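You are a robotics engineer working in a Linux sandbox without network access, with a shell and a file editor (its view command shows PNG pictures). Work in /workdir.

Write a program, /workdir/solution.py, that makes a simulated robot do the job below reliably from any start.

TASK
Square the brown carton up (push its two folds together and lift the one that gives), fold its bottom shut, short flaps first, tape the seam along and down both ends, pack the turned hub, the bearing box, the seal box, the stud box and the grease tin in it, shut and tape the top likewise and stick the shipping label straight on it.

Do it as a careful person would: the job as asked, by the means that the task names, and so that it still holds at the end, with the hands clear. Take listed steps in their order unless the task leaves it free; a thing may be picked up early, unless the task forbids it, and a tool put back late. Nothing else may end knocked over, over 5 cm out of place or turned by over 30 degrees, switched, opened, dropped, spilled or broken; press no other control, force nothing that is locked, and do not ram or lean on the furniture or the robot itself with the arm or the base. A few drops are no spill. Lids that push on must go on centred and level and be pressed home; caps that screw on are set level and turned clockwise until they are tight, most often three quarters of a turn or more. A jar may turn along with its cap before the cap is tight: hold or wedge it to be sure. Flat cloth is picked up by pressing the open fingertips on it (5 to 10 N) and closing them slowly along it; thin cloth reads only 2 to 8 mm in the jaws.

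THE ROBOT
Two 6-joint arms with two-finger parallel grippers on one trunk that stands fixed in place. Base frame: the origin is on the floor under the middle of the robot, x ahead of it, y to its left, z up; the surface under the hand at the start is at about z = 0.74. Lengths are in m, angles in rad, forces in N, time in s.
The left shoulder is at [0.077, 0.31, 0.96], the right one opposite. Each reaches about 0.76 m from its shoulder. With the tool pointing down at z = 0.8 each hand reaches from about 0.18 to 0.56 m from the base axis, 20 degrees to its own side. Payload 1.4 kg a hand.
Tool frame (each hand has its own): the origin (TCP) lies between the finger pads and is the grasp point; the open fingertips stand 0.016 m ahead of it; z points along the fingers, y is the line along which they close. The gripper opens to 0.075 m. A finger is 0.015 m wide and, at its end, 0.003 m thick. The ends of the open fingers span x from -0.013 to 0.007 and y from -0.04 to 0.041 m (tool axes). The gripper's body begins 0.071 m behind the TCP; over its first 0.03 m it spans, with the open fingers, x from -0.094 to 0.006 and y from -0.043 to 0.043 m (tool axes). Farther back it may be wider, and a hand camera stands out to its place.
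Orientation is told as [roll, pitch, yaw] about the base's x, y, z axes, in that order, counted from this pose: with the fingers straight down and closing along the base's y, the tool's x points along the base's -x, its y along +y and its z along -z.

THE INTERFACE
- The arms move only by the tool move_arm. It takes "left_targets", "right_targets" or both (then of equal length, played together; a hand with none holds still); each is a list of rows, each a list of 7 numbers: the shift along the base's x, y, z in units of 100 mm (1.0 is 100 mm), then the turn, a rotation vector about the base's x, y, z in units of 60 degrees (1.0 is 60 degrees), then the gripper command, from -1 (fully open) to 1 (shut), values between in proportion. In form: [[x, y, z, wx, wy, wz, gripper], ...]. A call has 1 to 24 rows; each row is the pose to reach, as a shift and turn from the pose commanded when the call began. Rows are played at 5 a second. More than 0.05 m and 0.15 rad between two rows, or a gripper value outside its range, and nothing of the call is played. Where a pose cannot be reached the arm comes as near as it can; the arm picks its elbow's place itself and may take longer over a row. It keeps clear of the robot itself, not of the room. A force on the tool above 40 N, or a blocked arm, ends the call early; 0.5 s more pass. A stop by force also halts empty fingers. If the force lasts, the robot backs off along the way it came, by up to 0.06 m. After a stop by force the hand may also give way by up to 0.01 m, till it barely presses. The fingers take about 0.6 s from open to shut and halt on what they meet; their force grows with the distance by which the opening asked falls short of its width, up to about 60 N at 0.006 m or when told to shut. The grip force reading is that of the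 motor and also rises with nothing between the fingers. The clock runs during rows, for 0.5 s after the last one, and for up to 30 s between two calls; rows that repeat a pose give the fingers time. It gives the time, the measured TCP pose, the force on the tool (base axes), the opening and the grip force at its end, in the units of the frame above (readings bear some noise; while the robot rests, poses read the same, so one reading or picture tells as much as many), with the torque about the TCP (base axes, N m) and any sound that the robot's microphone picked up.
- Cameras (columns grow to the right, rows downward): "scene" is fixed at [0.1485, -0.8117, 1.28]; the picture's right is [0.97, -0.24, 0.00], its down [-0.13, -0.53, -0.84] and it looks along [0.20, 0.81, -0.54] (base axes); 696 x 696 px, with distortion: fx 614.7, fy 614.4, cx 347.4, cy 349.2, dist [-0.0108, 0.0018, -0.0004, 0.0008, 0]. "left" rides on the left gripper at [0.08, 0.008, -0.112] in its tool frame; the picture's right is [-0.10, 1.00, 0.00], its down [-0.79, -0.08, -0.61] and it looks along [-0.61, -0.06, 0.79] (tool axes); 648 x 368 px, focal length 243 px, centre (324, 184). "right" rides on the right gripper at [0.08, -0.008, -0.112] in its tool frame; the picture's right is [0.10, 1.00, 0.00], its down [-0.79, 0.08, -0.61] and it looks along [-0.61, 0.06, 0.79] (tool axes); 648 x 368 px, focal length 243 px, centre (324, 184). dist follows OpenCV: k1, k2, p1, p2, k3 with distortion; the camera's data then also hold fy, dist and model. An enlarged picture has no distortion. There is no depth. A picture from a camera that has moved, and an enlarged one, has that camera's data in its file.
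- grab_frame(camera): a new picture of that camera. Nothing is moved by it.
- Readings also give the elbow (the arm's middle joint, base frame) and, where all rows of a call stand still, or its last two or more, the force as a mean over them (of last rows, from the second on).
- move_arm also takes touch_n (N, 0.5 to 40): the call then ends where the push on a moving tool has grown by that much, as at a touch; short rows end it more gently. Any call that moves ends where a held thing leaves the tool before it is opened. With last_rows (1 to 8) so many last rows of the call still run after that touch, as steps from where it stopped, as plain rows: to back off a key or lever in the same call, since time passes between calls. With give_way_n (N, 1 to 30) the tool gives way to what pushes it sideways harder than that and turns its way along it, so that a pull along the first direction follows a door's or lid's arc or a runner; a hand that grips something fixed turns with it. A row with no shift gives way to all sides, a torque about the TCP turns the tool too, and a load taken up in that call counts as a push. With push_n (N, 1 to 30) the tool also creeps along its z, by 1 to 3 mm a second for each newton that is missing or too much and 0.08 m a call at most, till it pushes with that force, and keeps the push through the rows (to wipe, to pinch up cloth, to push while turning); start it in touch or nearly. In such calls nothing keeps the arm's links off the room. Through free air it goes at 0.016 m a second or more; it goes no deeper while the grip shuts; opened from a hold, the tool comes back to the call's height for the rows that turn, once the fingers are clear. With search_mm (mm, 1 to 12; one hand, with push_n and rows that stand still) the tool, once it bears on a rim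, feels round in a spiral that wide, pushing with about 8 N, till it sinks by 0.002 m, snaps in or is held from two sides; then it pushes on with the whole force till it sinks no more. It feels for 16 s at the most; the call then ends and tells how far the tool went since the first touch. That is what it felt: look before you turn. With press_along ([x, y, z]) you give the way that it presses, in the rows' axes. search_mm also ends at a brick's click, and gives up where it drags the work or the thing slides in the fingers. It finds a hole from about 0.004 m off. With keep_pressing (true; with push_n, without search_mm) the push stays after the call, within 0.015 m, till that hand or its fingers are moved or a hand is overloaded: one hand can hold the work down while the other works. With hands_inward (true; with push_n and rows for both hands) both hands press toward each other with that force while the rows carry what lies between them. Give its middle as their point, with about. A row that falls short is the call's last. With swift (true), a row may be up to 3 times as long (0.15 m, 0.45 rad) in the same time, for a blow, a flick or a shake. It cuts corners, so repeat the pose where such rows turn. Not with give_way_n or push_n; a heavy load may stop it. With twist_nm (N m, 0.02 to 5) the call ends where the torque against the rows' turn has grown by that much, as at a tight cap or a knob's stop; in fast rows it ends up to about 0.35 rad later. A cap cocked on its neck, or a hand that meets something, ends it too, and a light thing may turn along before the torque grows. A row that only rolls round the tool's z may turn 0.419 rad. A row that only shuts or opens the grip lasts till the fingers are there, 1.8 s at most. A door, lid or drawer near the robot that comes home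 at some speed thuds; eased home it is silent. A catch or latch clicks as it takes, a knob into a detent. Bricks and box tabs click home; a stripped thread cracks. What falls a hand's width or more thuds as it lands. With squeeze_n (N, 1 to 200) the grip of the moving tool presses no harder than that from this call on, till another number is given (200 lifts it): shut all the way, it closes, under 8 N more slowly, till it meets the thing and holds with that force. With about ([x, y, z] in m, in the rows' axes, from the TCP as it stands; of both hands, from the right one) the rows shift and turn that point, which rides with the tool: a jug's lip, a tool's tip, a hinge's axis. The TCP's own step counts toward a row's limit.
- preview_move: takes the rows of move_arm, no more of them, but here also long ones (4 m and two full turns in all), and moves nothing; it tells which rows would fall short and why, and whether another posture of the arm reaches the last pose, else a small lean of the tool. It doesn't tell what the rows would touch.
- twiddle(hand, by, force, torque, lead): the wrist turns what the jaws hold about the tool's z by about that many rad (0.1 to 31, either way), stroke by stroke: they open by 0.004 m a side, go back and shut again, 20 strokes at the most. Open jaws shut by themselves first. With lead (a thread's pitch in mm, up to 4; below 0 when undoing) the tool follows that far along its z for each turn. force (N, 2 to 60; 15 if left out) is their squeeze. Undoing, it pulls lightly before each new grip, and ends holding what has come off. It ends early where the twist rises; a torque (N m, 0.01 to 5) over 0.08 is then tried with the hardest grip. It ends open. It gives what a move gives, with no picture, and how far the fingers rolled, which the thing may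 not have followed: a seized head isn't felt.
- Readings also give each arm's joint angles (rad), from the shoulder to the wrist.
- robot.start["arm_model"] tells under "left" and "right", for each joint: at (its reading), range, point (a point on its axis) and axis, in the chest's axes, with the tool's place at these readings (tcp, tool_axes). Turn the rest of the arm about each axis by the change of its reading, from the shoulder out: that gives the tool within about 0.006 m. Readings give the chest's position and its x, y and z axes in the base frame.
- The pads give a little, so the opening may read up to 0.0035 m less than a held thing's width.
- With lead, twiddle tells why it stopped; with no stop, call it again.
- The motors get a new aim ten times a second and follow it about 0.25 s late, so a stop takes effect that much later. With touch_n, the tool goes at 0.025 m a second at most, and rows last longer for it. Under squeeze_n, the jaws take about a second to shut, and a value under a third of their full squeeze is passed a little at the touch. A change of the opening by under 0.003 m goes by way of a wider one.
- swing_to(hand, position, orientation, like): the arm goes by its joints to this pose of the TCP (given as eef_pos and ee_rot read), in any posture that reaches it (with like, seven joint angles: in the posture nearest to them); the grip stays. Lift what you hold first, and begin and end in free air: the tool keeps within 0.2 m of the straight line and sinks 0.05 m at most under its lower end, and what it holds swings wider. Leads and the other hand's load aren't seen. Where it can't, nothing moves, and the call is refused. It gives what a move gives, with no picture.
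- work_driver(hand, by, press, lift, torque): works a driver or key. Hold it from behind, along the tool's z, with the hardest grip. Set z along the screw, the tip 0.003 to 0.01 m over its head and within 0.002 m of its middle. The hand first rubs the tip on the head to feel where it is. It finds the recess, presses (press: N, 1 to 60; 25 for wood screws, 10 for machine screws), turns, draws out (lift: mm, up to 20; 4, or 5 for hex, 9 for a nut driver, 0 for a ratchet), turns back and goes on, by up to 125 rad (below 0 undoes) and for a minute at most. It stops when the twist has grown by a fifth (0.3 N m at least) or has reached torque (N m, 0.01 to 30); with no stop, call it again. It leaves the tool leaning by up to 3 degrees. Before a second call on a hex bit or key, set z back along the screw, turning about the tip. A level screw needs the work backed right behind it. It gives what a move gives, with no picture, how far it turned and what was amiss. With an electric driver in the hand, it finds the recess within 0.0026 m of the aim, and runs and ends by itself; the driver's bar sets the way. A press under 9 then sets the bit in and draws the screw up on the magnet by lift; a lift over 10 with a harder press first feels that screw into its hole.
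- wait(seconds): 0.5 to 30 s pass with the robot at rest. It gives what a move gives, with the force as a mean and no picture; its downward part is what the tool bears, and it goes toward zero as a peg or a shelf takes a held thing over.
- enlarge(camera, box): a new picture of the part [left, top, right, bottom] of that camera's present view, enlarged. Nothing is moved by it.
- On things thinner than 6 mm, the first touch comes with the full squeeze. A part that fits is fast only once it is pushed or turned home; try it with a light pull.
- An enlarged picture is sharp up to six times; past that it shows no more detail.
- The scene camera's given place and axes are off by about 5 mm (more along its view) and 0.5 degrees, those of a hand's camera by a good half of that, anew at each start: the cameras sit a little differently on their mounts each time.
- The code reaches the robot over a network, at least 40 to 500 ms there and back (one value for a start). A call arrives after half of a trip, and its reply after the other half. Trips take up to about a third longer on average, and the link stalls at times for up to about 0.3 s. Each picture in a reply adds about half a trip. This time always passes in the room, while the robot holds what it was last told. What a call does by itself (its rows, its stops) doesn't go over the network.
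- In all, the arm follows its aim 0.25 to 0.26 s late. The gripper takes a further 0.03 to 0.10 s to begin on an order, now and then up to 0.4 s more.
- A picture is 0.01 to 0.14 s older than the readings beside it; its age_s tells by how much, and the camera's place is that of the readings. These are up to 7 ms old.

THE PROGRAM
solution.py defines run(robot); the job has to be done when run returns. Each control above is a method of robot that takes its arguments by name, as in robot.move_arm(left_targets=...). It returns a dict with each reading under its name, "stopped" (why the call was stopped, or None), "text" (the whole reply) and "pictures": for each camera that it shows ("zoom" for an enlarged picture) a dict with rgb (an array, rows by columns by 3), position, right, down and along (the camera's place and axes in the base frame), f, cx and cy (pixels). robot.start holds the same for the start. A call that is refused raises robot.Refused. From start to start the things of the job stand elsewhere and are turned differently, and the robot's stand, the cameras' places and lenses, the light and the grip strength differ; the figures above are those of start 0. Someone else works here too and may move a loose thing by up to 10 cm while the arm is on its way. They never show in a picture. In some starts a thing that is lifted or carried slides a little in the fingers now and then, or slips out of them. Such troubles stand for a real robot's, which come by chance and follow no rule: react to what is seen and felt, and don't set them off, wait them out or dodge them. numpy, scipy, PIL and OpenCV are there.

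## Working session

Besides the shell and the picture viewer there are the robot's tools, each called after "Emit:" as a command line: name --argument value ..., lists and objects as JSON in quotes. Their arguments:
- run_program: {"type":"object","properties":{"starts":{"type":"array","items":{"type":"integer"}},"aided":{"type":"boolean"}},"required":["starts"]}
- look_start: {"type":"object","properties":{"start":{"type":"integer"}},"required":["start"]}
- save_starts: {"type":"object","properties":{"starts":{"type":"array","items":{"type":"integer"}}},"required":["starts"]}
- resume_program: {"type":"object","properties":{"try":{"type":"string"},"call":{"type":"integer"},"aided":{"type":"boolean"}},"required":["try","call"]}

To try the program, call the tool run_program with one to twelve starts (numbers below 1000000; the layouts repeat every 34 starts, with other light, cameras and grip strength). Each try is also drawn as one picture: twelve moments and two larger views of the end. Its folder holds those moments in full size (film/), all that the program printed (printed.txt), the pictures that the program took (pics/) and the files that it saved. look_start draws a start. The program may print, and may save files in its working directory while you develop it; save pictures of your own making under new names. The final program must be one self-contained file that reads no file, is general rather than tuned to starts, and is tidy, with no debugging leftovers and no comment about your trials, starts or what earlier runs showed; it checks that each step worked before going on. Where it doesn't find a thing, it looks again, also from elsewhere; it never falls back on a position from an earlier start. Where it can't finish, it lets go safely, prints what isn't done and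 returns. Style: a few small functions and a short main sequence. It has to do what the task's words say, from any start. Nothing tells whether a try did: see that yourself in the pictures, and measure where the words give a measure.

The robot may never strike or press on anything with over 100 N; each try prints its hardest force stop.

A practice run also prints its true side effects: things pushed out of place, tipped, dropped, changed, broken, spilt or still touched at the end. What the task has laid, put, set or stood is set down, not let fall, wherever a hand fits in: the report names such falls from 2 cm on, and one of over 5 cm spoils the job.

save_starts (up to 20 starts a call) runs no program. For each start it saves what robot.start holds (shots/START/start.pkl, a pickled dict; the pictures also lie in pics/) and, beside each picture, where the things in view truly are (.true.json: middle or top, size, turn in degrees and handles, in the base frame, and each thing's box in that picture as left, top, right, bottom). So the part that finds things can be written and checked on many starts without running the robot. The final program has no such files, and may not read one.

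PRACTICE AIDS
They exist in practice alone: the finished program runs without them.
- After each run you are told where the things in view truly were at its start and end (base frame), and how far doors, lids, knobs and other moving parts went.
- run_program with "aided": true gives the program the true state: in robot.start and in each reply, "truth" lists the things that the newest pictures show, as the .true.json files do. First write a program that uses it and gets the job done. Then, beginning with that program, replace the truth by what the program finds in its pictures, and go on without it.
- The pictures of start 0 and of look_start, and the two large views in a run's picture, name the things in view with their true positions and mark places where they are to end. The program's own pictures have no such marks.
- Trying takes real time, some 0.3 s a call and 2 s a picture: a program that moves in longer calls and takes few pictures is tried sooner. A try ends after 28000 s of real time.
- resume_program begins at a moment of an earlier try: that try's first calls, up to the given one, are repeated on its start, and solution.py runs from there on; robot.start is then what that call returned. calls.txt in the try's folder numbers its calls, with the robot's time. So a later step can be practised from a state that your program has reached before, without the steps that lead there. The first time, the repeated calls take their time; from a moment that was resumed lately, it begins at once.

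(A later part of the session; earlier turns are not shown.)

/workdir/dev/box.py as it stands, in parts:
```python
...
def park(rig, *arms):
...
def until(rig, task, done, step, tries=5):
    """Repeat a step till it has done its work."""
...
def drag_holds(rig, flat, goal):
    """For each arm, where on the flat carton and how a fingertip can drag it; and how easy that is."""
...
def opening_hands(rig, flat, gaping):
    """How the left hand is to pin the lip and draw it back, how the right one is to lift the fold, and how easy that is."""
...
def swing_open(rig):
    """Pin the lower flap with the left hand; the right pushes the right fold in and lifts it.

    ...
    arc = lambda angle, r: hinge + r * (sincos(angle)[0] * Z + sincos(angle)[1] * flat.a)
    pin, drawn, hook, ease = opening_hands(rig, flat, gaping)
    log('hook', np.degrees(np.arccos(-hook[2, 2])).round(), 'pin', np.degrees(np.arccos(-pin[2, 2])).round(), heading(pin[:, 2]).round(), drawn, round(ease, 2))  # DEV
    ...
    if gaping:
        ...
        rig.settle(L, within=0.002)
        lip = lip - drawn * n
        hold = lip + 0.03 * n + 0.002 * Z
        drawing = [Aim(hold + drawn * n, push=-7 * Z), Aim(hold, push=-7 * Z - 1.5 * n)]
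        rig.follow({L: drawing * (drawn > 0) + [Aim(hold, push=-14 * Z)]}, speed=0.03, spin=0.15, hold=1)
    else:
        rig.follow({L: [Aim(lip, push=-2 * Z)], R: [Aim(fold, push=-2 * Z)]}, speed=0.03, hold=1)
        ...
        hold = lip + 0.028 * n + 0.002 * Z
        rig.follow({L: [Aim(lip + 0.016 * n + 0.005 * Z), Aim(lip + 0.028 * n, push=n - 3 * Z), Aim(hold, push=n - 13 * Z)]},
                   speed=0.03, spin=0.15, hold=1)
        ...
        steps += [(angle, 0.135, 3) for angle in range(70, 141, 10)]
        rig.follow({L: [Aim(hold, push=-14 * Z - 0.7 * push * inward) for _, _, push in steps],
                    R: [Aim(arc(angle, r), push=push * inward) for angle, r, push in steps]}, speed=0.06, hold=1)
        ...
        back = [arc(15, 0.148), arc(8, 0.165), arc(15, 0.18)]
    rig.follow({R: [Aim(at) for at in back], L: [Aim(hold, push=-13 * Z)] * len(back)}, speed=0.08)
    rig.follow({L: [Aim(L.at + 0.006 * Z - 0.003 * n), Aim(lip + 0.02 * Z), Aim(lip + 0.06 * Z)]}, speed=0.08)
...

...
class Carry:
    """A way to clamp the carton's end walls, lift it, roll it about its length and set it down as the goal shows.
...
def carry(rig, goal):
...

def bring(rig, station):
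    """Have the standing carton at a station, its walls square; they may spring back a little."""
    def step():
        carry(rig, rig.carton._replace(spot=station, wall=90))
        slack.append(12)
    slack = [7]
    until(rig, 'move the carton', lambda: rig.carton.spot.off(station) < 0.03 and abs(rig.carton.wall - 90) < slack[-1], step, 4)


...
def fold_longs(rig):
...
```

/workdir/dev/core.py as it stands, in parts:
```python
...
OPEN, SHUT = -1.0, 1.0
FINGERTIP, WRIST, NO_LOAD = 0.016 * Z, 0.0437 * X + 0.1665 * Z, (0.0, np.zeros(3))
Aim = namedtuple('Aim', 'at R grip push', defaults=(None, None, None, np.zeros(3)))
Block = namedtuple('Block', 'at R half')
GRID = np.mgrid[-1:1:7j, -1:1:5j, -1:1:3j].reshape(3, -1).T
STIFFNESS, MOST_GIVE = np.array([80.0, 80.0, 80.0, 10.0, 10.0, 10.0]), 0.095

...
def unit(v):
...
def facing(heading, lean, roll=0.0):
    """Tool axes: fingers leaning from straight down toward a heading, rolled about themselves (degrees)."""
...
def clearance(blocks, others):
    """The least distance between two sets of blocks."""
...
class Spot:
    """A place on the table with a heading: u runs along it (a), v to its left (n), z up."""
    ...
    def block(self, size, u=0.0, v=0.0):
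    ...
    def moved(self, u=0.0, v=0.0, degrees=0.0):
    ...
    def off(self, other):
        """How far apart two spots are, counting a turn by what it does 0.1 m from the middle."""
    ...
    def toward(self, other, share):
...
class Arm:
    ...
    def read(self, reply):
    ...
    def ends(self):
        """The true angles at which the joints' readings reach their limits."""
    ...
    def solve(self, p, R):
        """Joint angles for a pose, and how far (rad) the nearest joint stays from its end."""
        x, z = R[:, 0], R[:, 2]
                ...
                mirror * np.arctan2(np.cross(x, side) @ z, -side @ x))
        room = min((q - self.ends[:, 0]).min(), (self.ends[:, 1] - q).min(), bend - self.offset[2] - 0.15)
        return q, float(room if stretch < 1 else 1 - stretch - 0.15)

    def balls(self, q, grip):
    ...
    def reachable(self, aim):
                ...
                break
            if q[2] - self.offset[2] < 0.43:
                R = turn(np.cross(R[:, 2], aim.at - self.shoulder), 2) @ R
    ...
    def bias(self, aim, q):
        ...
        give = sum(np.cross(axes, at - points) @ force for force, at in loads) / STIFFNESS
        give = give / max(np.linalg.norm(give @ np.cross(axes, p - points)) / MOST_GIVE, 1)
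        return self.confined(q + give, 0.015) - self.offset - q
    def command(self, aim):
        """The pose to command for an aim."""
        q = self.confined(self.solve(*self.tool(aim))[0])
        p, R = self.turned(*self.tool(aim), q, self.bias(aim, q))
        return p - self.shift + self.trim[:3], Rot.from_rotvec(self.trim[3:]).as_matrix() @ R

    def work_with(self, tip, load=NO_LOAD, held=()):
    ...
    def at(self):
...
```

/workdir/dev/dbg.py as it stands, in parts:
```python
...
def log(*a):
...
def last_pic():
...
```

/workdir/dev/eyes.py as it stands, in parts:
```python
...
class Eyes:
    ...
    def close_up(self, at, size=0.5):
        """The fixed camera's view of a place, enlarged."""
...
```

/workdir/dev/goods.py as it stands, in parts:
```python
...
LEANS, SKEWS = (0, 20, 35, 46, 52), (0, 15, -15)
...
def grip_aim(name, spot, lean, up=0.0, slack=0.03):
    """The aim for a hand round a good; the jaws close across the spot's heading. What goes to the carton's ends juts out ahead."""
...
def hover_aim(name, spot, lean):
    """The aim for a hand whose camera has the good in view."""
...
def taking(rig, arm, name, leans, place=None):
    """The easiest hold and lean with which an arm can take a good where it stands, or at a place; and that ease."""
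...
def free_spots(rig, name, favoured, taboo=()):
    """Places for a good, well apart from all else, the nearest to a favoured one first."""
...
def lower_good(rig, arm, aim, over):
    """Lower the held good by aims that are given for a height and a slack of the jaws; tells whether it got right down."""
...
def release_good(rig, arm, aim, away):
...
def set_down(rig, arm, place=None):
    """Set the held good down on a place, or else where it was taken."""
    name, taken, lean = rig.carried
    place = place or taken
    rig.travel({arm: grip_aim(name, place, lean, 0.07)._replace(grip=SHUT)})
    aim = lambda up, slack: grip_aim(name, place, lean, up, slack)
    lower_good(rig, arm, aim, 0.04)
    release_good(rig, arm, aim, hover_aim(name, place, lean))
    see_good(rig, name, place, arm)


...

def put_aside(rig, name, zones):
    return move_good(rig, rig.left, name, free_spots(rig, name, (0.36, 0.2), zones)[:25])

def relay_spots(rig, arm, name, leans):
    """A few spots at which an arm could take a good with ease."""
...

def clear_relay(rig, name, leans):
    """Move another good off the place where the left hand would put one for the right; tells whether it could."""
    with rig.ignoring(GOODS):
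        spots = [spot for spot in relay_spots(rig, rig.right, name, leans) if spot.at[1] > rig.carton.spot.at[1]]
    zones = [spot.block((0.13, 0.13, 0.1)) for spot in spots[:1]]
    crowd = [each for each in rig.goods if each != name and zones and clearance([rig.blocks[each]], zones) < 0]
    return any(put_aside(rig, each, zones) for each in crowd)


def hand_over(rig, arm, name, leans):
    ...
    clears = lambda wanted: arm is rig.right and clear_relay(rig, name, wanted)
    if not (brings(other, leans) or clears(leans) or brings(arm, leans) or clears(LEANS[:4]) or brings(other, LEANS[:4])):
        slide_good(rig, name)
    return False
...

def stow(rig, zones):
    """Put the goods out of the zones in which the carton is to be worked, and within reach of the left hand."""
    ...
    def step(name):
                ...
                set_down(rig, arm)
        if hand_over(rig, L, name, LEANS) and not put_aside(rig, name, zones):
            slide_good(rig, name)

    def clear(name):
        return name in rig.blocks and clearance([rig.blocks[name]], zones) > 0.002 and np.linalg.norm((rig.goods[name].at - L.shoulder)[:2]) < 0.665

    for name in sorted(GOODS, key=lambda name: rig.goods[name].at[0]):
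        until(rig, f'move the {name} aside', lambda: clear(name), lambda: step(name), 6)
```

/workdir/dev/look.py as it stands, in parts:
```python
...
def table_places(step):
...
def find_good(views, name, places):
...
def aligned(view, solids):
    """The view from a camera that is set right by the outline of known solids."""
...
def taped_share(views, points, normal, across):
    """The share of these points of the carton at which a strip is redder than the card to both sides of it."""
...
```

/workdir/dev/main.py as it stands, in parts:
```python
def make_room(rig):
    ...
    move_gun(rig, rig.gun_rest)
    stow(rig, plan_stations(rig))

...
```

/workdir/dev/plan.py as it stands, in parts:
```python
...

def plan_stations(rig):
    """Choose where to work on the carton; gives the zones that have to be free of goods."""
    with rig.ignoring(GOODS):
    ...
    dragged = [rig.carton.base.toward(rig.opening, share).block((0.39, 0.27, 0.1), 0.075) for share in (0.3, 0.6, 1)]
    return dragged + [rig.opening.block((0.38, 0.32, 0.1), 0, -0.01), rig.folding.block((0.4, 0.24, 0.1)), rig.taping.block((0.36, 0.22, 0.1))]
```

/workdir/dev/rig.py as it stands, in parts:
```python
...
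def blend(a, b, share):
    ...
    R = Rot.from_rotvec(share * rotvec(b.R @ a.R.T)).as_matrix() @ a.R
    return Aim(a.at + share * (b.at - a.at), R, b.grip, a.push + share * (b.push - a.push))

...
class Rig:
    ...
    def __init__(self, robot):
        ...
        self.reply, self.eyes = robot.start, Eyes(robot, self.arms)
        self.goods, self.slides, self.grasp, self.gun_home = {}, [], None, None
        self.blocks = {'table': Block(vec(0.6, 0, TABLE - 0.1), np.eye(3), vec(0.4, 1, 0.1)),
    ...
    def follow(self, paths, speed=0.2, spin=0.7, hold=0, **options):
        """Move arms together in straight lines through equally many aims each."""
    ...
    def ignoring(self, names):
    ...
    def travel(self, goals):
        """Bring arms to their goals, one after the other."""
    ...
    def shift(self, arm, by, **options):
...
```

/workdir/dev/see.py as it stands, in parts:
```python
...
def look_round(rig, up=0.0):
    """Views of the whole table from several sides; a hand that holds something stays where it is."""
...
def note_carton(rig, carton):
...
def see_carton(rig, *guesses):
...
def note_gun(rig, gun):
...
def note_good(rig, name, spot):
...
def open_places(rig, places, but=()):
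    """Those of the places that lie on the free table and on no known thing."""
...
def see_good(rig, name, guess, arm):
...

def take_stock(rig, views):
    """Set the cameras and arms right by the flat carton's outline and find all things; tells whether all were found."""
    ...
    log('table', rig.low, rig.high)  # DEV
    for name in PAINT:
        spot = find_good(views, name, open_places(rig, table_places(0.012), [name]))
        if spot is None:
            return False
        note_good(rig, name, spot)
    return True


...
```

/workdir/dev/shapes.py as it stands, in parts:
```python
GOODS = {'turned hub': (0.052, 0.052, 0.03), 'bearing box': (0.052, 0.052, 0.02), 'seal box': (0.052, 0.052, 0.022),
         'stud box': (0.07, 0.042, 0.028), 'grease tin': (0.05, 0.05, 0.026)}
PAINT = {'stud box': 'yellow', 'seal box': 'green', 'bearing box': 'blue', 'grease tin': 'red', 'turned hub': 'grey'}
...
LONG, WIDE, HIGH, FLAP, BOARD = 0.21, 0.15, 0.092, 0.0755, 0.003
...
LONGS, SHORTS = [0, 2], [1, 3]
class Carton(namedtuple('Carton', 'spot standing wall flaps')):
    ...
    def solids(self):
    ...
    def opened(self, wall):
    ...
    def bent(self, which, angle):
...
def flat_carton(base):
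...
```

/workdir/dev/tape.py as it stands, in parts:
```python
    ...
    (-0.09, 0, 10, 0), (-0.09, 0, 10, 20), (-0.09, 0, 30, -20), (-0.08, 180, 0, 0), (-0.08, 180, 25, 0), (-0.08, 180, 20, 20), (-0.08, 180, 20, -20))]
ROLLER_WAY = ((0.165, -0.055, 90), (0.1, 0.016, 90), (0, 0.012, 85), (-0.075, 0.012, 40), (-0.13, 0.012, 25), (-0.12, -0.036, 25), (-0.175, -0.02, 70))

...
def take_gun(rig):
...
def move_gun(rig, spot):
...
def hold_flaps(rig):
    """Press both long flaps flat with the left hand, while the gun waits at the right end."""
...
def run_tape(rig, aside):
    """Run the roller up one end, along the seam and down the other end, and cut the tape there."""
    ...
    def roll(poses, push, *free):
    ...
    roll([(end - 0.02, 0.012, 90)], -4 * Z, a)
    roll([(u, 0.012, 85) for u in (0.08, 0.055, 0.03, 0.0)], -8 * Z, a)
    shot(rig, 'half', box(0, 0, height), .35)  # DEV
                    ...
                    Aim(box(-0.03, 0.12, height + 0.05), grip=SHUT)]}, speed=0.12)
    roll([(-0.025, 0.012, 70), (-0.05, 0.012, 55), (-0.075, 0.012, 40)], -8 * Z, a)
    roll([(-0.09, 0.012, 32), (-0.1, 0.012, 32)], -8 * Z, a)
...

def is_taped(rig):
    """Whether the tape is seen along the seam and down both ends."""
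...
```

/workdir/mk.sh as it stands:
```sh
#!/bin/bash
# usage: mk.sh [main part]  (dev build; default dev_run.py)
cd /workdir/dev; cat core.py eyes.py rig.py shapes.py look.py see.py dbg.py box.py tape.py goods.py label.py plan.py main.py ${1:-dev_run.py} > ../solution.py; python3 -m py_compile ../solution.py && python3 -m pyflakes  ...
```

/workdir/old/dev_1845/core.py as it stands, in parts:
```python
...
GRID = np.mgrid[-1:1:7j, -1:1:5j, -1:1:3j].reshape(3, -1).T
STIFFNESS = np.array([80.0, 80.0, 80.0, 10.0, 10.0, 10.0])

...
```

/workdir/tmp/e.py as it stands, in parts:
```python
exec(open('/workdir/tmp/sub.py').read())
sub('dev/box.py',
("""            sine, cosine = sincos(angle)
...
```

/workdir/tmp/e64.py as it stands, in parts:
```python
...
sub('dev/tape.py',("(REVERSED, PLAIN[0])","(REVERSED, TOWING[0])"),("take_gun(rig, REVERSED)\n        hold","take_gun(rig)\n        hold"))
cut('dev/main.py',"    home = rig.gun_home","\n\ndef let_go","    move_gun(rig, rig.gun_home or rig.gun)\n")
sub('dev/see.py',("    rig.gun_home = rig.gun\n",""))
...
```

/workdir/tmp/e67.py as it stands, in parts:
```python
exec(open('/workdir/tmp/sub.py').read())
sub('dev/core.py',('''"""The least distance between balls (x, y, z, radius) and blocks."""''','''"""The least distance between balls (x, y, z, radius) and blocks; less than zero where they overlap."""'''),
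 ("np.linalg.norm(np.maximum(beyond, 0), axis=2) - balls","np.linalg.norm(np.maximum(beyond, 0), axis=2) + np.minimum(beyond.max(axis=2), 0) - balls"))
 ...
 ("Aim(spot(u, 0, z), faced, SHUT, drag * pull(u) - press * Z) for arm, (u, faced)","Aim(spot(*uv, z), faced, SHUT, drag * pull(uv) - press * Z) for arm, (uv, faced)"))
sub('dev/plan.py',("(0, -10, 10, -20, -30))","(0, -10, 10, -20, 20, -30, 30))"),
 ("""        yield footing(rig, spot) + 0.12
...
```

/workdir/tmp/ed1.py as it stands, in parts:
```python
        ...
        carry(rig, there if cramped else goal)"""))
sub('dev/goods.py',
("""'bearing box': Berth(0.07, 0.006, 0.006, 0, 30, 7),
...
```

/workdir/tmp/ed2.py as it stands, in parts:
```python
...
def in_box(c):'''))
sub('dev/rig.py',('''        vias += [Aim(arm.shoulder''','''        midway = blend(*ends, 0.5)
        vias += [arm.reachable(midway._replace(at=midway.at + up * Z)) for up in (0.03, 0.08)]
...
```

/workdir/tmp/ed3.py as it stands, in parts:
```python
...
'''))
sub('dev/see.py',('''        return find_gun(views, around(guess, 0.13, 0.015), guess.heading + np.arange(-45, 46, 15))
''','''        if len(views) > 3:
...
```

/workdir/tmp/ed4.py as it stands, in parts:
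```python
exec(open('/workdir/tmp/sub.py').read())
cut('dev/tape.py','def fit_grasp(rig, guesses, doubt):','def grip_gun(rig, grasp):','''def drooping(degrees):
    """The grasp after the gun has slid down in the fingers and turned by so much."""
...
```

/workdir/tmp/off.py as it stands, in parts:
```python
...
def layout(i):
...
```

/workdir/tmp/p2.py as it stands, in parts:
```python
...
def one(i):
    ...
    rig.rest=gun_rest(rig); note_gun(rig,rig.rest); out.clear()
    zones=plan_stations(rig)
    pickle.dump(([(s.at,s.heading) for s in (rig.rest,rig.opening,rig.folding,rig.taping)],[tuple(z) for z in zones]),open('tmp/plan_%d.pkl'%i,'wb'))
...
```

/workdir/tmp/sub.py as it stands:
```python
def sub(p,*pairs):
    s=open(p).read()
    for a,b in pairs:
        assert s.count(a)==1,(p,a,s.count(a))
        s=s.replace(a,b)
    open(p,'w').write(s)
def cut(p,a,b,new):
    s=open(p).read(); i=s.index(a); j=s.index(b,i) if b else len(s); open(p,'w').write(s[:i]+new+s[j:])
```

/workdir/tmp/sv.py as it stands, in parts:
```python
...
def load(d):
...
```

```bash
cd /workdir; cp -r dev old/dev_0650; cat > tmp/e1.py <<'E'
exec(open('/workdir/tmp/sub.py').read())
sub('dev/core.py',
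("""Aim = namedtuple('Aim', 'at R grip push', defaults=(None, None, None, np.zeros(3)))""",
 """Aim = namedtuple('Aim', 'at R grip push most_give', defaults=(None, None, None, np.zeros(3), 0.095))"""),
("""STIFFNESS, MOST_GIVE = np.array([80.0, 80.0, 80.0, 10.0, 10.0, 10.0]), 0.095""","""STIFFNESS = np.array([80.0, 80.0, 80.0, 10.0, 10.0, 10.0])"""),
("""/ MOST_GIVE, 1)""","""/ aim.most_give, 1)"""),
('''"""Joint angles for a pose, and how far (rad) the nearest joint stays from its end."""''',
 '''"""Joint angles for a pose, and how far the nearest joint stays from its end (rad) or the arm from full stretch (dm)."""'''),
("""        room = min((q - self.ends[:, 0]).min(), (self.ends[:, 1] - q).min(), bend - self.offset[2] - 0.15)
        return q, float(room if stretch < 1 else 1 - stretch - 0.15)
""","""        slack = 0.0645 * (bend - self.offset[2]) ** 2 if stretch < 1 else 0.264 + 0.2522 - np.hypot(far, high)
        return q, float(min((q - self.ends[:, 0]).min(), (self.ends[:, 1] - q).min(), 10 * slack - 0.015))
"""),
("""            if q[2] - self.offset[2] < 0.43:""","""            if q[2] - self.offset[2] < 0.51:"""),
('''        """The pose to command for an aim."""''','''        """The pose to command for an aim; it stays short of full stretch."""'''),
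("""        return p - self.shift + self.trim[:3], Rot.from_rotvec(self.trim[3:]).as_matrix() @ R
""","""        p, R = p + self.trim[:3], Rot.from_rotvec(self.trim[3:]).as_matrix() @ R
        while q[2] < 0.9 and self.solve(p, R)[0][2] < 0.41:
            p = p + 0.001 * unit(self.shoulder - p + R @ WRIST)
        return p - self.shift, R
"""))
sub('dev/rig.py',
("""    return Aim(a.at + share * (b.at - a.at), R, b.grip, a.push + share * (b.push - a.push))""",
 """    return Aim(a.at + share * (b.at - a.at), R, b.grip, *(old + share * (new - old) for old, new in zip(a[3:], b[3:])))"""))
sub('dev/box.py',
("""        lip = lip - drawn * n
        hold = lip + 0.03 * n + 0.002 * Z
        drawing = [Aim(hold + drawn * n, push=-7 * Z), Aim(hold, push=-7 * Z - 1.5 * n)]
        rig.follow({L: drawing * (drawn > 0) + [Aim(hold, push=-14 * Z)]}, speed=0.03, spin=0.15, hold=1)
""","""        if drawn:
            drawing = [Aim(lip + (0.03 - back) * n + 0.002 * Z, push=-7 * Z - pull * n, most_give=0.065) for back, pull in ((0, 0), (drawn, 1.5))]
            rig.follow({L: drawing}, speed=0.03, spin=0.15, hold=1)
            lip = lip + ((L.at - lip) @ n - 0.03) * n
        hold = lip + 0.03 * n + 0.002 * Z
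        rig.follow({L: [pinning(-14 * Z)]}, speed=0.03, spin=0.15, hold=1)
"""),
("""    pin, drawn, hook, ease = opening_hands""","""    pinning = lambda push: Aim(hold, push=push, most_give=0.089 if gaping else 0.095)
    pin, drawn, hook, ease = opening_hands"""),
("""Aim(hold, push=n - 13 * Z)]""","""pinning(n - 13 * Z)]"""),
("""[Aim(hold, push=-14 * Z - 0.7 * push * inward) for""","""[pinning(-14 * Z - 0.7 * push * inward) for"""),
("""L: [Aim(hold, push=-13 * Z)] * len(back)""","""L: [pinning(-13 * Z)] * len(back)"""),
('''def bring(rig, station):
    """Have the standing carton at a station, its walls square; they may spring back a little."""
    def step():
        carry(rig, rig.carton._replace(spot=station, wall=90))
        slack.append(12)
    slack = [7]
    until(rig, 'move the carton', lambda: rig.carton.spot.off(station) < 0.03 and abs(rig.carton.wall - 90) < slack[-1], step, 4)
''','''def bring(rig, station, within=0.03):
    """Have the standing carton at a station, its walls square; they may spring back a little."""
    def step():
        carry(rig, rig.carton._replace(spot=station, wall=90))
        slack[:] = 0.03, 12
    slack = [within, 7]
    until(rig, 'move the carton', lambda: rig.carton.spot.off(station) < slack[0] and abs(rig.carton.wall - 90) < slack[1], step, 4)
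'''))
sub('dev/tape.py',
("(0, 0.012, 85)","(0, 0.012, 78)"),
("""    roll([(u, 0.012, 85) for u in (0.08, 0.055, 0.03, 0.0)], -8 * Z, a)""","""    roll([(0.08, 0.012, 82)] + [(u, 0.012, 78) for u in (0.055, 0.03, 0.0)], -8 * Z, a)"""),
("(-0.025, 0.012, 70)","(-0.025, 0.012, 68)"))
cut('dev/tape.py','def is_taped(rig):',None,'') if False else None
s=open('dev/tape.py').read(); s=s[:s.index('def is_taped(rig):')]+'''def tape_lookouts(rig, near):
    """Aims from which the hands see the carton's top and both its ends."""
    box, top = rig.carton.spot, rig.carton.rim + 0.002
    poses = ((-0.14, 0.03, 0.06, -10, 25), (0.2, -0.03, 0.08, 135, 20)) if near else ((-0.15, 0.07, 0.09, -20, 30), (0.19, -0.065, 0.11, 112, 20))
    return {arm: Aim(box(u, v, top + up), facing(box.heading + way, lean), SHUT) for arm, (u, v, up, way, lean) in zip(rig.arms, poses)}


def is_taped(rig):
    """Whether the tape is seen along the seam and down both ends; in doubt it is looked at from a second place."""
    views, top = [], rig.carton.rim + 0.002
    for near in (False, True):
        rig.travel(tape_lookouts(rig, near))
        shut = see_carton(rig, *(rig.carton.bent(LONGS, angle) for angle in (90, 50))).bent(LONGS, 90)
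        box = shut.spot
        fresh = [rig.eyes.close_up(box(0, 0, top), 0.35), *map(rig.eyes.hand, rig.arms)]
        views += fresh + [aligned(view, shut.solids()) for view in fresh]
        log('shot', last_pic())  # DEV
        stretches = [([box(u, 0, top) for u in np.linspace(-0.09, 0.09, 10)], Z)]
        stretches += [([box(end * (LONG + BOARD) / 2, 0, top - z) for z in (0.016, 0.026, 0.036)], end * box.a) for end in (1, -1)]
        if min([taped_share(views, np.array(points), normal, box.n) for points, normal in stretches]) > (0.85 if near else 0.95):
            note_carton(rig, shut)
            return True
    return False


def tape(rig):
    def done():
        park(rig, rig.left)
        move_gun(rig, rig.gun_rest)
        return passes and is_taped(rig)

    def step():
        fold_longs(rig)
        bring(rig, rig.taping, 0.016 if passes else 0.03)
        park(rig, rig.left)
        take_gun(rig)
        hold_flaps(rig)
        passes.append((0, 0, -0.01, 0.01)[len(passes) % 4])
        run_tape(rig, passes[-1])
    passes = []
    until(rig, 'tape the seam', done, step, 7)
'''
open('dev/tape.py','w').write(s)
sub('dev/goods.py',
('''    """Set the held good down on a place, or else where it was taken."""
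    name, taken, lean = rig.carried
    place = place or taken
    rig.travel({arm: grip_aim(name, place, lean, 0.07)._replace(grip=SHUT)})
    aim = lambda up, slack: grip_aim(name, place, lean, up, slack)
    lower_good(rig, arm, aim, 0.04)
    release_good(rig, arm, aim, hover_aim(name, place, lean))
    see_good(rig, name, place, arm)
''','''    """Set the held good down on a place; if none is given or something is in the way there, where it was taken."""
    name, taken, lean = rig.carried
    aim = lambda up, slack: grip_aim(name, spot, lean, up, slack)
    for spot in filter(None, (place, taken)):
        rig.travel({arm: aim(0.07, 0)._replace(grip=SHUT)})
        if lower_good(rig, arm, aim, 0.04) or spot is taken:
            break
        rig.shift(arm, 0.07 * Z, speed=0.1)
    release_good(rig, arm, aim, hover_aim(name, spot, lean))
    see_good(rig, name, spot, arm)
    if place and spot is taken:
        find_goods(rig, look_round(rig, 0.06))
'''),
('''def clear_relay(rig, name, leans):
    """Move another good off the place where the left hand would put one for the right; tells whether it could."""
    with rig.ignoring(GOODS):
        spots = [spot for spot in relay_spots(rig, rig.right, name, leans) if spot.at[1] > rig.carton.spot.at[1]]
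    zones = [spot.block((0.13, 0.13, 0.1)) for spot in spots[:1]]
    crowd = [each for each in rig.goods if each != name and zones and clearance([rig.blocks[each]], zones) < 0]
    return any(put_aside(rig, each, zones) for each in crowd)
''','''def clear_spot(rig, name, spot):
    """Move another good away from a spot; tells whether it could."""
    zones = [spot.block((0.13, 0.13, 0.1))]
    return any(put_aside(rig, each, zones) for each in list(rig.goods) if each != name and clearance([rig.blocks[each]], zones) < 0)


def clear_relay(rig, name, leans):
    """Clear the place where the left hand would put a good for the right; tells whether another good was moved."""
    with rig.ignoring(GOODS):
        spots = [spot for spot in relay_spots(rig, rig.right, name, leans) if spot.at[1] > rig.carton.spot.at[1]]
    return bool(spots) and clear_spot(rig, name, spots[0])


def clear_around(rig, name):
    """Move away a good that keeps the hands from another; tells whether it could."""
    with rig.ignoring(GOODS):
        hemmed = max(taking(rig, arm, name, LEANS)[2] for arm in rig.arms) > 0.04
    return hemmed and max(taking(rig, arm, name, LEANS)[2] for arm in rig.arms) <= 0.04 and clear_spot(rig, name, rig.goods[name])
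'''),
("""or brings(other, LEANS[:4])):
""","""or brings(other, LEANS[:4]) or clear_around(rig, name)):
"""),
("""free_spots(rig, name, (0.36, 0.2), zones)[:25])""","""free_spots(rig, name, (0.36, 0.2), [*zones, *rig.zones])[:25])"""),
("""def put_aside(rig, name, zones):""","""def put_aside(rig, name, zones=()):"""),
("""def stow(rig, zones):""","""def stow(rig):"""),
("""not put_aside(rig, name, zones):
            slide""","""not put_aside(rig, name):
            slide"""),
("""clearance([rig.blocks[name]], zones) > 0.002""","""clearance([rig.blocks[name]], rig.zones) > 0.002"""),
("""lambda: step(name), 6)
""","""lambda: step(name), 6)
    rig.zones = []
"""))
sub('dev/main.py',("""    stow(rig, plan_stations(rig))""","""    plan_stations(rig)
    stow(rig)"""))
sub('dev/plan.py',("; gives the zones that have to be free of goods.",", and note the zones that have to be free of goods."),("    return dragged + [","    rig.zones = dragged + ["))
sub('dev/rig.py',("self.goods, self.slides, self.grasp, self.gun_home = {}, [], None, None","self.goods, self.zones, self.slides, self.grasp, self.gun_home = {}, [], [], None, None"))
sub('dev/see.py',
("""    for name in PAINT:
        spot = find_good(views, name, open_places(rig, table_places(0.012), [name]))
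        if spot is None:
            return False
        note_good(rig, name, spot)
    return True
""","""    return find_goods(rig, views, PAINT)
"""),
("""def take_stock(rig, views):""",'''def find_goods(rig, views, names):
    """Note where goods stand on the table; tells whether all were found."""
    missed = []
    for name in names:
        spot = find_good(views, name, open_places(rig, table_places(0.012), [name]))
        if spot:
            note_good(rig, name, spot)
        else:
            missed.append(name)
    return not missed


def take_stock(rig, views):'''))
E
python3 tmp/e1.py; sed -n '/def find_good/,/^$/p' dev/look.py; sed -n '/^def clear_of/,/^$/p' dev/look.py; grep -n "PAINT" dev/look.py dev/shapes.py | head; sed -n 60,94p dev/dbg.py
```

```text
def find_good(views, name, places):
    height = GOODS[name][2]
    rim = ring(0.015, height) if name in ROUND else np.vstack([ring(0.026, height), ring(0.024, 0.006)])
    probes = [(rim, PAINT[name]), (ring(0.014, height), 'thing')]
    plain = PAINT[name] == 'grey'
    if plain:
        probes = 2 * probes + [(pair, 'table') for pair in ring(0.04, height).reshape(4, 2, 3)]
    turns = [0] if name in ROUND else range(0, 180 if name == 'stud box' else 90, 30)
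    return find(views, probes, lambda spot: good_solids(name, spot), places, [0], turns, 0.42 if plain else 0.3)

def clear_of(places, blocks):
    """The places that lie on none of these blocks."""
    for at, R, half in blocks:
        places = places[(np.abs((places - at) @ R)[:, :2] > half[:2] + 0.015).any(axis=1)]
    return places

dev/look.py:62:    probes = [(rim, PAINT[name]), (ring(0.014, height), 'thing')]
dev/look.py:63:    plain = PAINT[name] == 'grey'
dev/shapes.py:3:PAINT = {'stud box': 'yellow', 'seal box': 'green', 'bearing box': 'blue', 'grease tin': 'red', 'turned hub': 'grey'}
    return ('L', *map(freeze, v)) if isinstance(v, list) else ('Spot', v.at, v.heading) if isinstance(v, Spot) else (type(v).__name__, *map(freeze, v)) if isinstance(v, tuple) and hasattr(v, '_fields') else {k: freeze(x) for k, x in v.items()} if isinstance(v, dict) else ('T', *map(freeze, v)) if isinstance(v, tuple) else ('v', v)
def thaw(v):
    return {k: thaw(x) for k, x in v.items()} if isinstance(v, dict) else v[1] if v[0] == 'v' else list(map(thaw, v[1:])) if v[0] == 'L' else Spot(*v[1:]) if v[0] == 'Spot' else tuple(map(thaw, v[1:])) if v[0] == 'T' else globals()[v[0]](*map(thaw, v[1:]))
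def checkpoint(rig, k, name):
    rig.note(rig.robot.wait(seconds=0.5))
    state = {n: freeze(v) for n, v in vars(rig).items() if n not in ('robot', 'left', 'right', 'arms', 'reply', 'eyes')}
    pickle.dump((name, state, rig.eyes.errors, [{n: freeze(v) for n, v in vars(a).items()} for a in rig.arms], rig.start0), open('/workdir/ckpt/%d_%.2f.pkl' % (start_no(), rig.robot.t), 'wb'))
    log('=====', name, 't=%.2f' % rig.robot.t, 'cpu %.0f' % time.process_time(), time.strftime('%T'))
def resumed(robot):
    global RIG
    s = robot.start
    if s['time'] < 1:
        RIG = Rig(Spy(robot)); RIG.start0 = {k: v for k, v in s.items() if k != 'truth'}
        pickle.dump(RIG.start0, open('start.pkl', 'wb'))
        return RIG, None
    f = min(glob.glob('/workdir/ckpt/%d_*.pkl' % start_no()), key=lambda f: abs(float(f.split('_')[-1][:-4]) - s['time']))
    name, state, errors, arms, start0 = pickle.load(open(f, 'rb')); log('resume', f, name, s['time'])
    spy = Spy(robot); spy.start = start0; pickle.dump(start0, open('start.pkl', 'wb'))
    RIG = rig = Rig(spy); rig.eyes.learn(errors, [])
    for n, v in state.items(): setattr(rig, n, thaw(v))
    for a, d in zip(rig.arms, arms): vars(a).update({n: thaw(v) for n, v in d.items()})
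    rig.note(s)
    return rig, name
def run_steps(robot, steps):
    rig, name = resumed(robot)
    names = [n for n, _ in steps]
    for k, (n, step) in list(enumerate(steps))[names.index(name) if name else 0:]:
        try:
            if k and n != name: checkpoint(rig, k, n)
        except Exception as e: log('===== ', n, 'ckpt failed', repr(e))
        try: step(rig)
        except Exception as e:
            import traceback; log('note FAIL', n, repr(e), [(f.name, f.lineno) for f in traceback.extract_tb(e.__traceback__)][2:]); print('FAIL', n, repr(e)[:100]); let_go(rig); return
    try: checkpoint(rig, 99, 'end')
    except Exception: log('===== end')
```

```bash
cd /workdir; cp old/dev_0650/see.py dev/see.py; cat > tmp/e1.py <<'E'
exec(open('/workdir/tmp/sub.py').read())
sub('dev/goods.py',
("""        find_goods(rig, look_round(rig, 0.06))
""","""        for each in [each for each, known in rig.goods.items() if each != name and np.linalg.norm(known.at - place.at) < 0.17]:
            rig.travel({arm: hover_aim(name, place, lean)})
            see_good(rig, each, rig.goods[each].toward(place, 0.5), arm)
"""))
E
python3 tmp/e1.py; ./mk.sh; cat tmp/t2.py; cat tmp/g4.py | head -70; (time OMP_NUM_THREADS=1 python3 tmp/p2.py) > tmp/p2_0700.txt 2>&1; paste -d'\n' <(head -34 tmp/p2_new.txt) <(head -34 tmp/p2_0700.txt) | awk 'NR%2{a=$0;next}{x=a;y=$0;sub(/[0-9]+s$/,"",x);sub(/[0-9]+s$/,"",y); if(x!=y){print a; print $0}}'; tail -3 tmp/p2_0700.txt
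```

```text
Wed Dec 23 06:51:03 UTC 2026
exec(open('/workdir/tmp/c1.py').read())
# dry run of the changed motion code with a fake robot that goes where it is told
rig=ck(276,'room'); note_carton(rig,rig.carton); rig.gun_rest=gun_rest(rig); note_gun(rig,rig.gun_rest); plan_stations(rig)
def play(aims,**o):
    for a,v in aims.items():
        for x in v: a.command(a.reachable(x))
        a.aim=a.reachable(v[-1]); a.p,a.R=a.tool(a.aim); a.q=a.solve(a.p,a.R)[0]
rig.play=play; shot=lambda *a:None
see_good=lambda rig,n,g,a: note_good(rig,n,g); see_carton=lambda rig,*g: note_carton(rig,g[0] if g else rig.carton)
log=print
slide_good(rig,'stud box'); note_good(rig,'stud box',Spot((.668,-.498),94)); slide_good(rig,'stud box')
drag_flat(rig,rig.opening); note_carton(rig,rig.carton.opened(90)); roll_over(rig,rig.folding); print('ok')
exec(open('tmp/off.py').read())
import multiprocessing as mp
def one(i):
    global log, take_good, set_down, slide_good, see_carton, until
    out=[]; log=lambda *a: None
    i,seed=i%34,i//34; rig=layout(i); t=time.time(); rn=np.random.RandomState(1000*seed+i)
    if seed:
        rig.low=rig.low+rn.normal(0,.004,2)
        for k in list(rig.goods): note_good(rig,k,Spot(rig.goods[k].at+rn.normal(0,.004,3),rig.goods[k].heading+rn.normal(0,2)))
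        k=rn.choice(list(rig.goods))
        for _ in range(50):
            s=Spot(rig.goods[k].at+rn.uniform(.05,.1)*turn(Z,rn.uniform(0,360))@X,rig.goods[k].heading)
            if clearance([s.block(GOODS[k])],rig.others((k,'table')))>.01 and len(within(s.at[None],rig.low+.04,rig.high-.04)): note_good(rig,k,s); break
    st,zones=pickle.load(open('tmp/plan_%d.pkl'%i,'rb')); rest,rig.opening,rig.folding,rig.taping=[Spot(*s) for s in st]; zones=[Block(*z) for z in zones]
    note_gun(rig,rest)
    def take_good(rig,arm,name,spot,lean):
        rig.cur=name; out.append('%s%s%d%s'%(name[:2],arm.name[0].upper(),lean,'' if name in ROUND else 's%d'%wrap(spot.heading-rig.goods[name].heading,90)))
    def set_down(rig,arm,place=None): note_good(rig,rig.cur,place); out[-1]+='>%d,%d'%tuple(place.at[:2]*100)
    def slide_good(rig,name):
        arm,faced,goal,ease=slide_way(rig,name); out.append('%sSLIDE%s l%d e%.2f>%d,%d'%(name[:2],arm.name[0],np.degrees(np.arccos(-faced[2,2])),ease,*goal.at[:2]*100))
        if ease<-.03: raise Stuck(name)
        note_good(rig,name,goal)
    try:
        stow(rig,zones); out.append('| %.0fs |'%(time.time()-t)); t=time.time()
        note_carton(rig,both_ends_up(rig.folding)[1].bent((1,3),-50))
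        for name in [n for n in BERTHS if n in rig.goods]:
            for k in range(7):
                if hand_over(rig,rig.right,name,BERTHS[name].leans): out.append('(%d)'%taking(rig,rig.right,name,BERTHS[name].leans)[1]); break
            else: out.append('FAIL')
            del rig.goods[name], rig.blocks[name]
    except Stuck as e: out.append('STUCK %s'%e)
    return '%d %.2f %s %.0fs'%(i+34*seed,rig.low[0],' '.join(out),time.time()-t)
if __name__=='__main__':
    with mp.Pool(2) as p:
        for r in p.imap(one,list(map(int,sys.argv[1:])) or range(34)): print(r,flush=True)
0 .22 .41,-.17,-90 e.02 | .41,-.17,-85 e.06 | .38,-.20,-50 e.06 | 4s
multiprocessing.pool.RemoteTraceback: 
1 .22 .43,-.19,-110 e.07 | .41,-.17,-85 e.06 | .38,-.20,-50 e.06 | 2s
"""
2 .37 .52,-.23,-110 e.03 | .50,-.17,-75 e-.03 | .47,-.20,-42 e-.01 | lab .49,-.14,-42 e.04 29s
Traceback (most recent call last):
3 .32 .47,-.17,-90 e.07 | .45,-.17,-75 e.05 | .46,-.16,-42 e.06 | 18s
4 .27 .41,-.31,-110 e.01 | .37,-.21,-85 e.06 | .40,-.22,-50 e.06 | 7s
    result = (True, func(*args, **kwds))
5 .32 .47,-.17,-110 e.07 | .45,-.17,-75 e.05 | .46,-.18,-42 e.06 | 19s
                    ~~~~^^^^^^^^^^^^^^^
6 .32 .47,-.27,-110 e.04 | .45,-.17,-75 e.05 | .46,-.18,-42 e.06 | 15s
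  File "/workdir/tmp/p2.py", line 9, in one
7 .27 .43,-.17,-90 e.07 | .41,-.17,-85 e.06 | .40,-.22,-50 e.06 | 1s
    pickle.dump(([(s.at,s.heading) for s in (rig.rest,rig.opening,rig.folding,rig.taping)],[tuple(z) for z in zones]),open('tmp/plan_%d.pkl'%i,'wb'))
8 .32 .47,-.23,-110 e.07 | .45,-.17,-75 e.05 | .46,-.18,-42 e.06 | 17s
                                                                                                              ^^^^^
9 .22 .43,-.23,-100 e.03 | .41,-.17,-75 e.06 | .38,-.20,-50 e.06 | 6s
TypeError: 'NoneType' object is not iterable
10 .31 .46,-.21,-90 e.07 | .44,-.17,-75 e.05 | .45,-.18,-42 e.06 | 18s
"""
11 .22 .43,-.17,-90 e.07 | .41,-.17,-85 e.06 | .38,-.20,-50 e.06 | 1s

12 .27 .41,-.17,-80 e.07 | .41,-.17,-85 e.06 | .40,-.22,-50 e.06 | 2s
The above exception was the direct cause of the following exception:
13 .22 .43,-.17,-90 e.07 | .41,-.17,-85 e.06 | .38,-.20,-50 e.06 | 2s

14 .22 .43,-.17,-90 e.07 | .41,-.17,-85 e.06 | .38,-.20,-50 e.06 | 2s
Traceback (most recent call last):
15 .32 .47,-.17,-100 e.07 | .45,-.17,-75 e.05 | .46,-.18,-42 e.06 | 31s
  File "/workdir/tmp/p2.py", line 16, in <module>
16 .22 .43,-.17,-90 e.07 | .41,-.17,-85 e.06 | .38,-.20,-50 e.06 | 2s
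    for r in p.imap(one,ids): print(r.replace('0.','.'),flush=True)
17 .36 .51,-.19,-100 e.07 | .49,-.17,-75 e.01 | .48,-.16,-42 e-.00 | lab .50,-.10,-42 e.06 32s
             ~~~~~~^^^^^^^^^
18 .32 .51,-.29,-120 e-.03 | .45,-.17,-75 e.05 | .46,-.18,-42 e.06 | 17s
19 .22 .43,-.21,-90 e.07 | .39,-.19,-85 e.06 | .38,-.20,-50 e.06 | 4s
    raise value
20 .32 .47,-.25,-110 e.04 | .45,-.19,-75 e.05 | .46,-.18,-42 e.06 | 16s
TypeError: 'NoneType' object is not iterable
21 .22 .41,-.27,-120 e.07 | .37,-.25,-75 e.06 | .38,-.20,-50 e.06 | 23s

22 .32 .47,-.31,-110 e-.09 | .45,-.21,-75 e.04 | .46,-.18,-42 e.06 | 12s
real	0m5.294s
23 .27 .43,-.19,-100 e.07 | .41,-.17,-85 e.06 | .40,-.22,-50 e.06 | 2s
user	0m9.469s
24 .32 .51,-.31,-120 e-.03 | .45,-.23,-75 e.02 | .46,-.18,-42 e.06 | 22s
sys	0m0.163s
25 .27 .43,-.17,-90 e.07 | .41,-.17,-85 e.06 | .40,-.22,-50 e.06 | 1s

26 .27 .43,-.17,-90 e.07 | .41,-.17,-85 e.06 | .40,-.22,-50 e.06 | 1s

27 .27 .43,-.17,-80 e.07 | .41,-.17,-85 e.06 | .40,-.22,-50 e.06 | 2s

28 .32 .47,-.19,-90 e.07 | .45,-.17,-75 e.05 | .46,-.18,-42 e.06 | 34s

29 .27 .43,-.17,-90 e.07 | .41,-.17,-85 e.06 | .40,-.22,-50 e.06 | 2s

30 .27 .43,-.17,-90 e.07 | .41,-.17,-85 e.06 | .40,-.22,-50 e.06 | 2s

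31 .32 .47,-.17,-90 e.07 | .45,-.17,-75 e.05 | .46,-.18,-42 e.06 | 32s

32 .27 .43,-.23,-110 e.07 | .41,-.17,-85 e.06 | .40,-.22,-50 e.06 | 4s

33 .27 .43,-.17,-90 e.07 | .41,-.17,-85 e.06 | .40,-.22,-50 e.06 | 1s

real	0m5.294s
user	0m9.469s
sys	0m0.163s
```

```bash
cd /workdir; sed -i 's/zones=plan_stations(rig)/plan_stations(rig); zones=rig.zones/' tmp/p2.py; sed -i 's/stow(rig,zones)/rig.zones=zones; stow(rig)/' tmp/g4.py; (time OMP_NUM_THREADS=1 python3 tmp/p2.py) > tmp/p2_0700.txt 2>&1; paste -d'\n' <(head -34 tmp/p2_new.txt) <(head -34 tmp/p2_0700.txt) | awk 'NR%2{a=$0;next}{x=a;y=$0;sub(/[0-9]+s$/,"",x);sub(/[0-9]+s$/,"",y); if(x!=y){print a; print $0}}'; tail -3 tmp/p2_0700.txt
```

```text
2 .37 .52,-.23,-110 e.03 | .50,-.17,-75 e-.03 | .47,-.20,-42 e-.01 | lab .49,-.14,-42 e.04 29s
2 .37 .52,-.23,-110 e.03 | .50,-.17,-75 e-.03 | .47,-.20,-42 e-.01 | lab .49,-.14,-42 e.03 36s
4 .27 .41,-.31,-110 e.01 | .37,-.21,-85 e.06 | .40,-.22,-50 e.06 | 7s
4 .27 .41,-.31,-110 e-.00 | .37,-.21,-85 e.06 | .40,-.22,-50 e.06 | 9s
5 .32 .47,-.17,-110 e.07 | .45,-.17,-75 e.05 | .46,-.18,-42 e.06 | 19s
5 .32 .47,-.17,-110 e.07 | .45,-.17,-75 e.05 | .46,-.16,-42 e.06 | 21s
6 .32 .47,-.27,-110 e.04 | .45,-.17,-75 e.05 | .46,-.18,-42 e.06 | 15s
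6 .32 .47,-.25,-110 e-.00 | .45,-.17,-75 e.05 | .46,-.16,-42 e.06 | lab .46,-.18,-42 e.06 17s
8 .32 .47,-.23,-110 e.07 | .45,-.17,-75 e.05 | .46,-.18,-42 e.06 | 17s
8 .32 .47,-.23,-110 e.07 | .45,-.17,-75 e.05 | .46,-.16,-42 e.06 | 18s
9 .22 .43,-.23,-100 e.03 | .41,-.17,-75 e.06 | .38,-.20,-50 e.06 | 6s
9 .21 .39,-.23,-80 e-.03 | .41,-.17,-75 e.06 | .38,-.20,-50 e.06 | 6s
10 .31 .46,-.21,-90 e.07 | .44,-.17,-75 e.05 | .45,-.18,-42 e.06 | 18s
10 .31 .50,-.27,-120 e.06 | .44,-.17,-75 e.05 | .45,-.18,-42 e.06 | 20s
12 .27 .41,-.17,-80 e.07 | .41,-.17,-85 e.06 | .40,-.22,-50 e.06 | 2s
12 .27 .43,-.25,-110 e.07 | .41,-.17,-85 e.06 | .40,-.22,-50 e.06 | 3s
15 .32 .47,-.17,-100 e.07 | .45,-.17,-75 e.05 | .46,-.18,-42 e.06 | 31s
15 .32 .47,-.17,-100 e.07 | .45,-.17,-75 e.05 | .46,-.16,-42 e.06 | 22s
17 .36 .51,-.19,-100 e.07 | .49,-.17,-75 e.01 | .48,-.16,-42 e-.00 | lab .50,-.10,-42 e.06 32s
17 .36 .51,-.19,-100 e.07 | .49,-.17,-75 e.00 | .48,-.16,-42 e-.00 | lab .48,-.16,-42 e.02 39s
18 .32 .51,-.29,-120 e-.03 | .45,-.17,-75 e.05 | .46,-.18,-42 e.06 | 17s
18 .32 .51,-.29,-120 e-.03 | .45,-.17,-75 e.05 | .46,-.16,-42 e.06 | 17s
20 .32 .47,-.25,-110 e.04 | .45,-.19,-75 e.05 | .46,-.18,-42 e.06 | 16s
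20 .31 .46,-.25,-110 e.04 | .44,-.19,-75 e.05 | .45,-.18,-42 e.06 | 18s
22 .32 .47,-.31,-110 e-.09 | .45,-.21,-75 e.04 | .46,-.18,-42 e.06 | 12s
22 .31 .48,-.31,-110 e-.14 | .44,-.21,-75 e.05 | .45,-.18,-42 e.06 | 13s
24 .32 .51,-.31,-120 e-.03 | .45,-.23,-75 e.02 | .46,-.18,-42 e.06 | 22s
24 .32 .51,-.29,-120 e-.03 | .45,-.23,-75 e.02 | .46,-.16,-42 e.06 | 17s
27 .27 .43,-.17,-80 e.07 | .41,-.17,-85 e.06 | .40,-.22,-50 e.06 | 2s
27 .27 .43,-.15,-80 e.07 | .41,-.17,-85 e.06 | .40,-.22,-50 e.06 | 1s
28 .32 .47,-.19,-90 e.07 | .45,-.17,-75 e.05 | .46,-.18,-42 e.06 | 34s
28 .32 .47,-.19,-90 e.07 | .45,-.17,-75 e.05 | .46,-.16,-42 e.06 | 22s
31 .32 .47,-.17,-90 e.07 | .45,-.17,-75 e.05 | .46,-.18,-42 e.06 | 32s
31 .32 .47,-.17,-90 e.07 | .45,-.17,-75 e.05 | .46,-.16,-42 e.06 | 30s
real	3m20.122s
user	6m18.892s
sys	0m0.394s
```

```bash
cd /workdir; cat > tmp/p6.py <<'E'
exec(open('tmp/off.py').read())
def bd(rig,spot):
    tube = flat_carton(spot.moved(0, 0.02)).opened(90)
    return np.round([30 * (min(spot(0.018, -0.132)[0], spot(0.28, -0.03)[0]) - rig.low[0]) - 0.2,*(opening_hands(rig, spot.moved(0, v), gaping)[-1] for gaping, v in ((False, 0), (True, 0.014))),
        drag_holds(rig, rig.carton.base, spot)[1] - 0.05, Carry(rig, tube, tube._replace(spot=rig.folding)).ease],2)
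for i,ss in ((9,((.43,-.23,-100),(.39,-.23,-80),(.41,-.23,-90),(.41,-.25,-100))),(6,((.47,-.27,-110),(.47,-.25,-110))),(12,((.41,-.17,-80),(.43,-.17,-90))),(10,((.46,-.21,-90),(.5,-.27,-120))),(22,((.48,-.31,-110),(.46,-.31,-110))),(4,((.41,-.31,-110),))):
    rig=layout(i); st,z=pickle.load(open('tmp/plan_%d.pkl'%i,'rb')); rest,_,rig.folding,rig.taping=[Spot(*s) for s in st]; note_gun(rig,rest)
    with rig.ignoring(GOODS):
        for x,y,h in ss: print(i,rig.low,rig.high,rig.label.at[:2],(x,y,h),bd(rig,Spot((x,y),h)))
E
OMP_NUM_THREADS=1 python3 tmp/p6.py; grep -H '^plan' runs/074_start315/trace.txt runs/074_start310/trace.txt runs/07[2]*/trace.txt | cut -c1-110
```

```text
9 [ 0.214 -0.95 ] [0.586 0.35 ] [0.555 0.022] (0.43, -0.23, -100) [ 2.29 -0.03 -0.05  0.15  0.15]
9 [ 0.214 -0.95 ] [0.586 0.35 ] [0.555 0.022] (0.39, -0.23, -80) [ 1.27 -0.03 -0.01  0.15  0.15]
9 [ 0.214 -0.95 ] [0.586 0.35 ] [0.555 0.022] (0.41, -0.23, -90) [ 1.72 -0.05 -0.06  0.15  0.15]
9 [ 0.214 -0.95 ] [0.586 0.35 ] [0.555 0.022] (0.41, -0.25, -100) [ 1.69 -0.05 -0.04  0.15  0.15]
6 [ 0.318 -0.95 ] [0.778 0.34 ] [ 0.606 -0.025] (0.47, -0.27, -110) [ 0.45 -0.01 -0.11  0.15  0.15]
6 [ 0.318 -0.95 ] [0.778 0.34 ] [ 0.606 -0.025] (0.47, -0.25, -110) [ 0.45  0.07 -0.01  0.15  0.15]
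12 [ 0.27 -0.95] [0.71 0.35] [ 0.599 -0.008] (0.41, -0.17, -80) [0.19 0.07 0.08 0.15 0.15]
12 [ 0.27 -0.95] [0.71 0.35] [ 0.599 -0.008] (0.43, -0.17, -90) [ 0.64  0.06 -0.09  0.15  0.15]
10 [ 0.314 -0.95 ] [0.706 0.3  ] [ 0.643 -0.04 ] (0.46, -0.21, -90) [ 0.22 -0.   -0.01  0.15  0.15]
10 [ 0.314 -0.95 ] [0.706 0.3  ] [ 0.643 -0.04 ] (0.5, -0.27, -120) [0.4  0.08 0.08 0.15 0.09]
22 [ 0.314 -0.95 ] [0.762 0.3  ] [ 0.612 -0.092] (0.48, -0.31, -110) [ 0.87 -0.14 -0.13  0.15  0.15]
22 [ 0.314 -0.95 ] [0.762 0.3  ] [ 0.612 -0.092] (0.46, -0.31, -110) [ 0.27 -0.18 -0.06  0.15  0.15]
4 [ 0.266 -0.95 ] [0.706 0.3  ] [ 0.541 -0.052] (0.41, -0.31, -110) [ 0.21 -0.    0.    0.15  0.15]
runs/074_start315/trace.txt:plan 0.41,-0.21,-100 e-0.01 | 0.41,-0.17,-85 e0.06 | 0.40,-0.20,-50 e0.06 |
runs/074_start310/trace.txt:plan 0.45,-0.31,-120 e0.06 | 0.39,-0.23,-95 e0.06 | 0.40,-0.22,-50 e0.06 |
runs/072_start272/trace.txt:plan 0.41,-0.17,-90 e0.02 | 0.41,-0.17,-85 e0.06 | 0.40,-0.20,-50 e0.04 |
runs/072_start274/trace.txt:plan 0.52,-0.23,-110 e0.05 | 0.50,-0.17,-75 e-0.03 | 0.47,-0.20,-42 e-0.01 |
runs/072_start276/trace.txt:plan 0.45,-0.31,-120 e0.07 | 0.37,-0.21,-85 e0.06 | 0.40,-0.22,-50 e0.06 |
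runs/072_start282/trace.txt:plan 0.46,-0.21,-90 e0.07 | 0.44,-0.17,-75 e0.05 | 0.45,-0.20,-42 e0.06 |
runs/072_start284/trace.txt:plan 0.41,-0.15,-80 e0.07 | 0.41,-0.17,-85 e0.06 | 0.40,-0.20,-50 e0.06 |
runs/072_start288/trace.txt:plan 0.43,-0.17,-90 e0.07 | 0.41,-0.17,-85 e0.06 | 0.40,-0.20,-50 e0.06 |
runs/072_start289/trace.txt:plan 0.51,-0.17,-110 e0.07 | 0.49,-0.17,-75 e0.05 | 0.48,-0.16,-42 e0.06 |
runs/072_start290/trace.txt:plan 0.51,-0.29,-120 e0.07 | 0.45,-0.17,-75 e0.05 | 0.46,-0.18,-42 e0.06 |
runs/072_start293/trace.txt:plan 0.41,-0.27,-120 e0.07 | 0.37,-0.27,-75 e0.06 | 0.38,-0.20,-50 e0.06 |
runs/072_start294/trace.txt:plan 0.49,-0.31,-120 e-0.09 | 0.45,-0.19,-75 e0.05 | 0.46,-0.18,-42 e0.06 |
runs/072_start299/trace.txt:plan 0.43,-0.17,-80 e0.07 | 0.41,-0.17,-85 e0.06 | 0.40,-0.20,-50 e0.06 |
runs/072_start303/trace.txt:plan 0.47,-0.17,-90 e0.07 | 0.45,-0.17,-75 e0.05 | 0.46,-0.20,-42 e0.06 |
```

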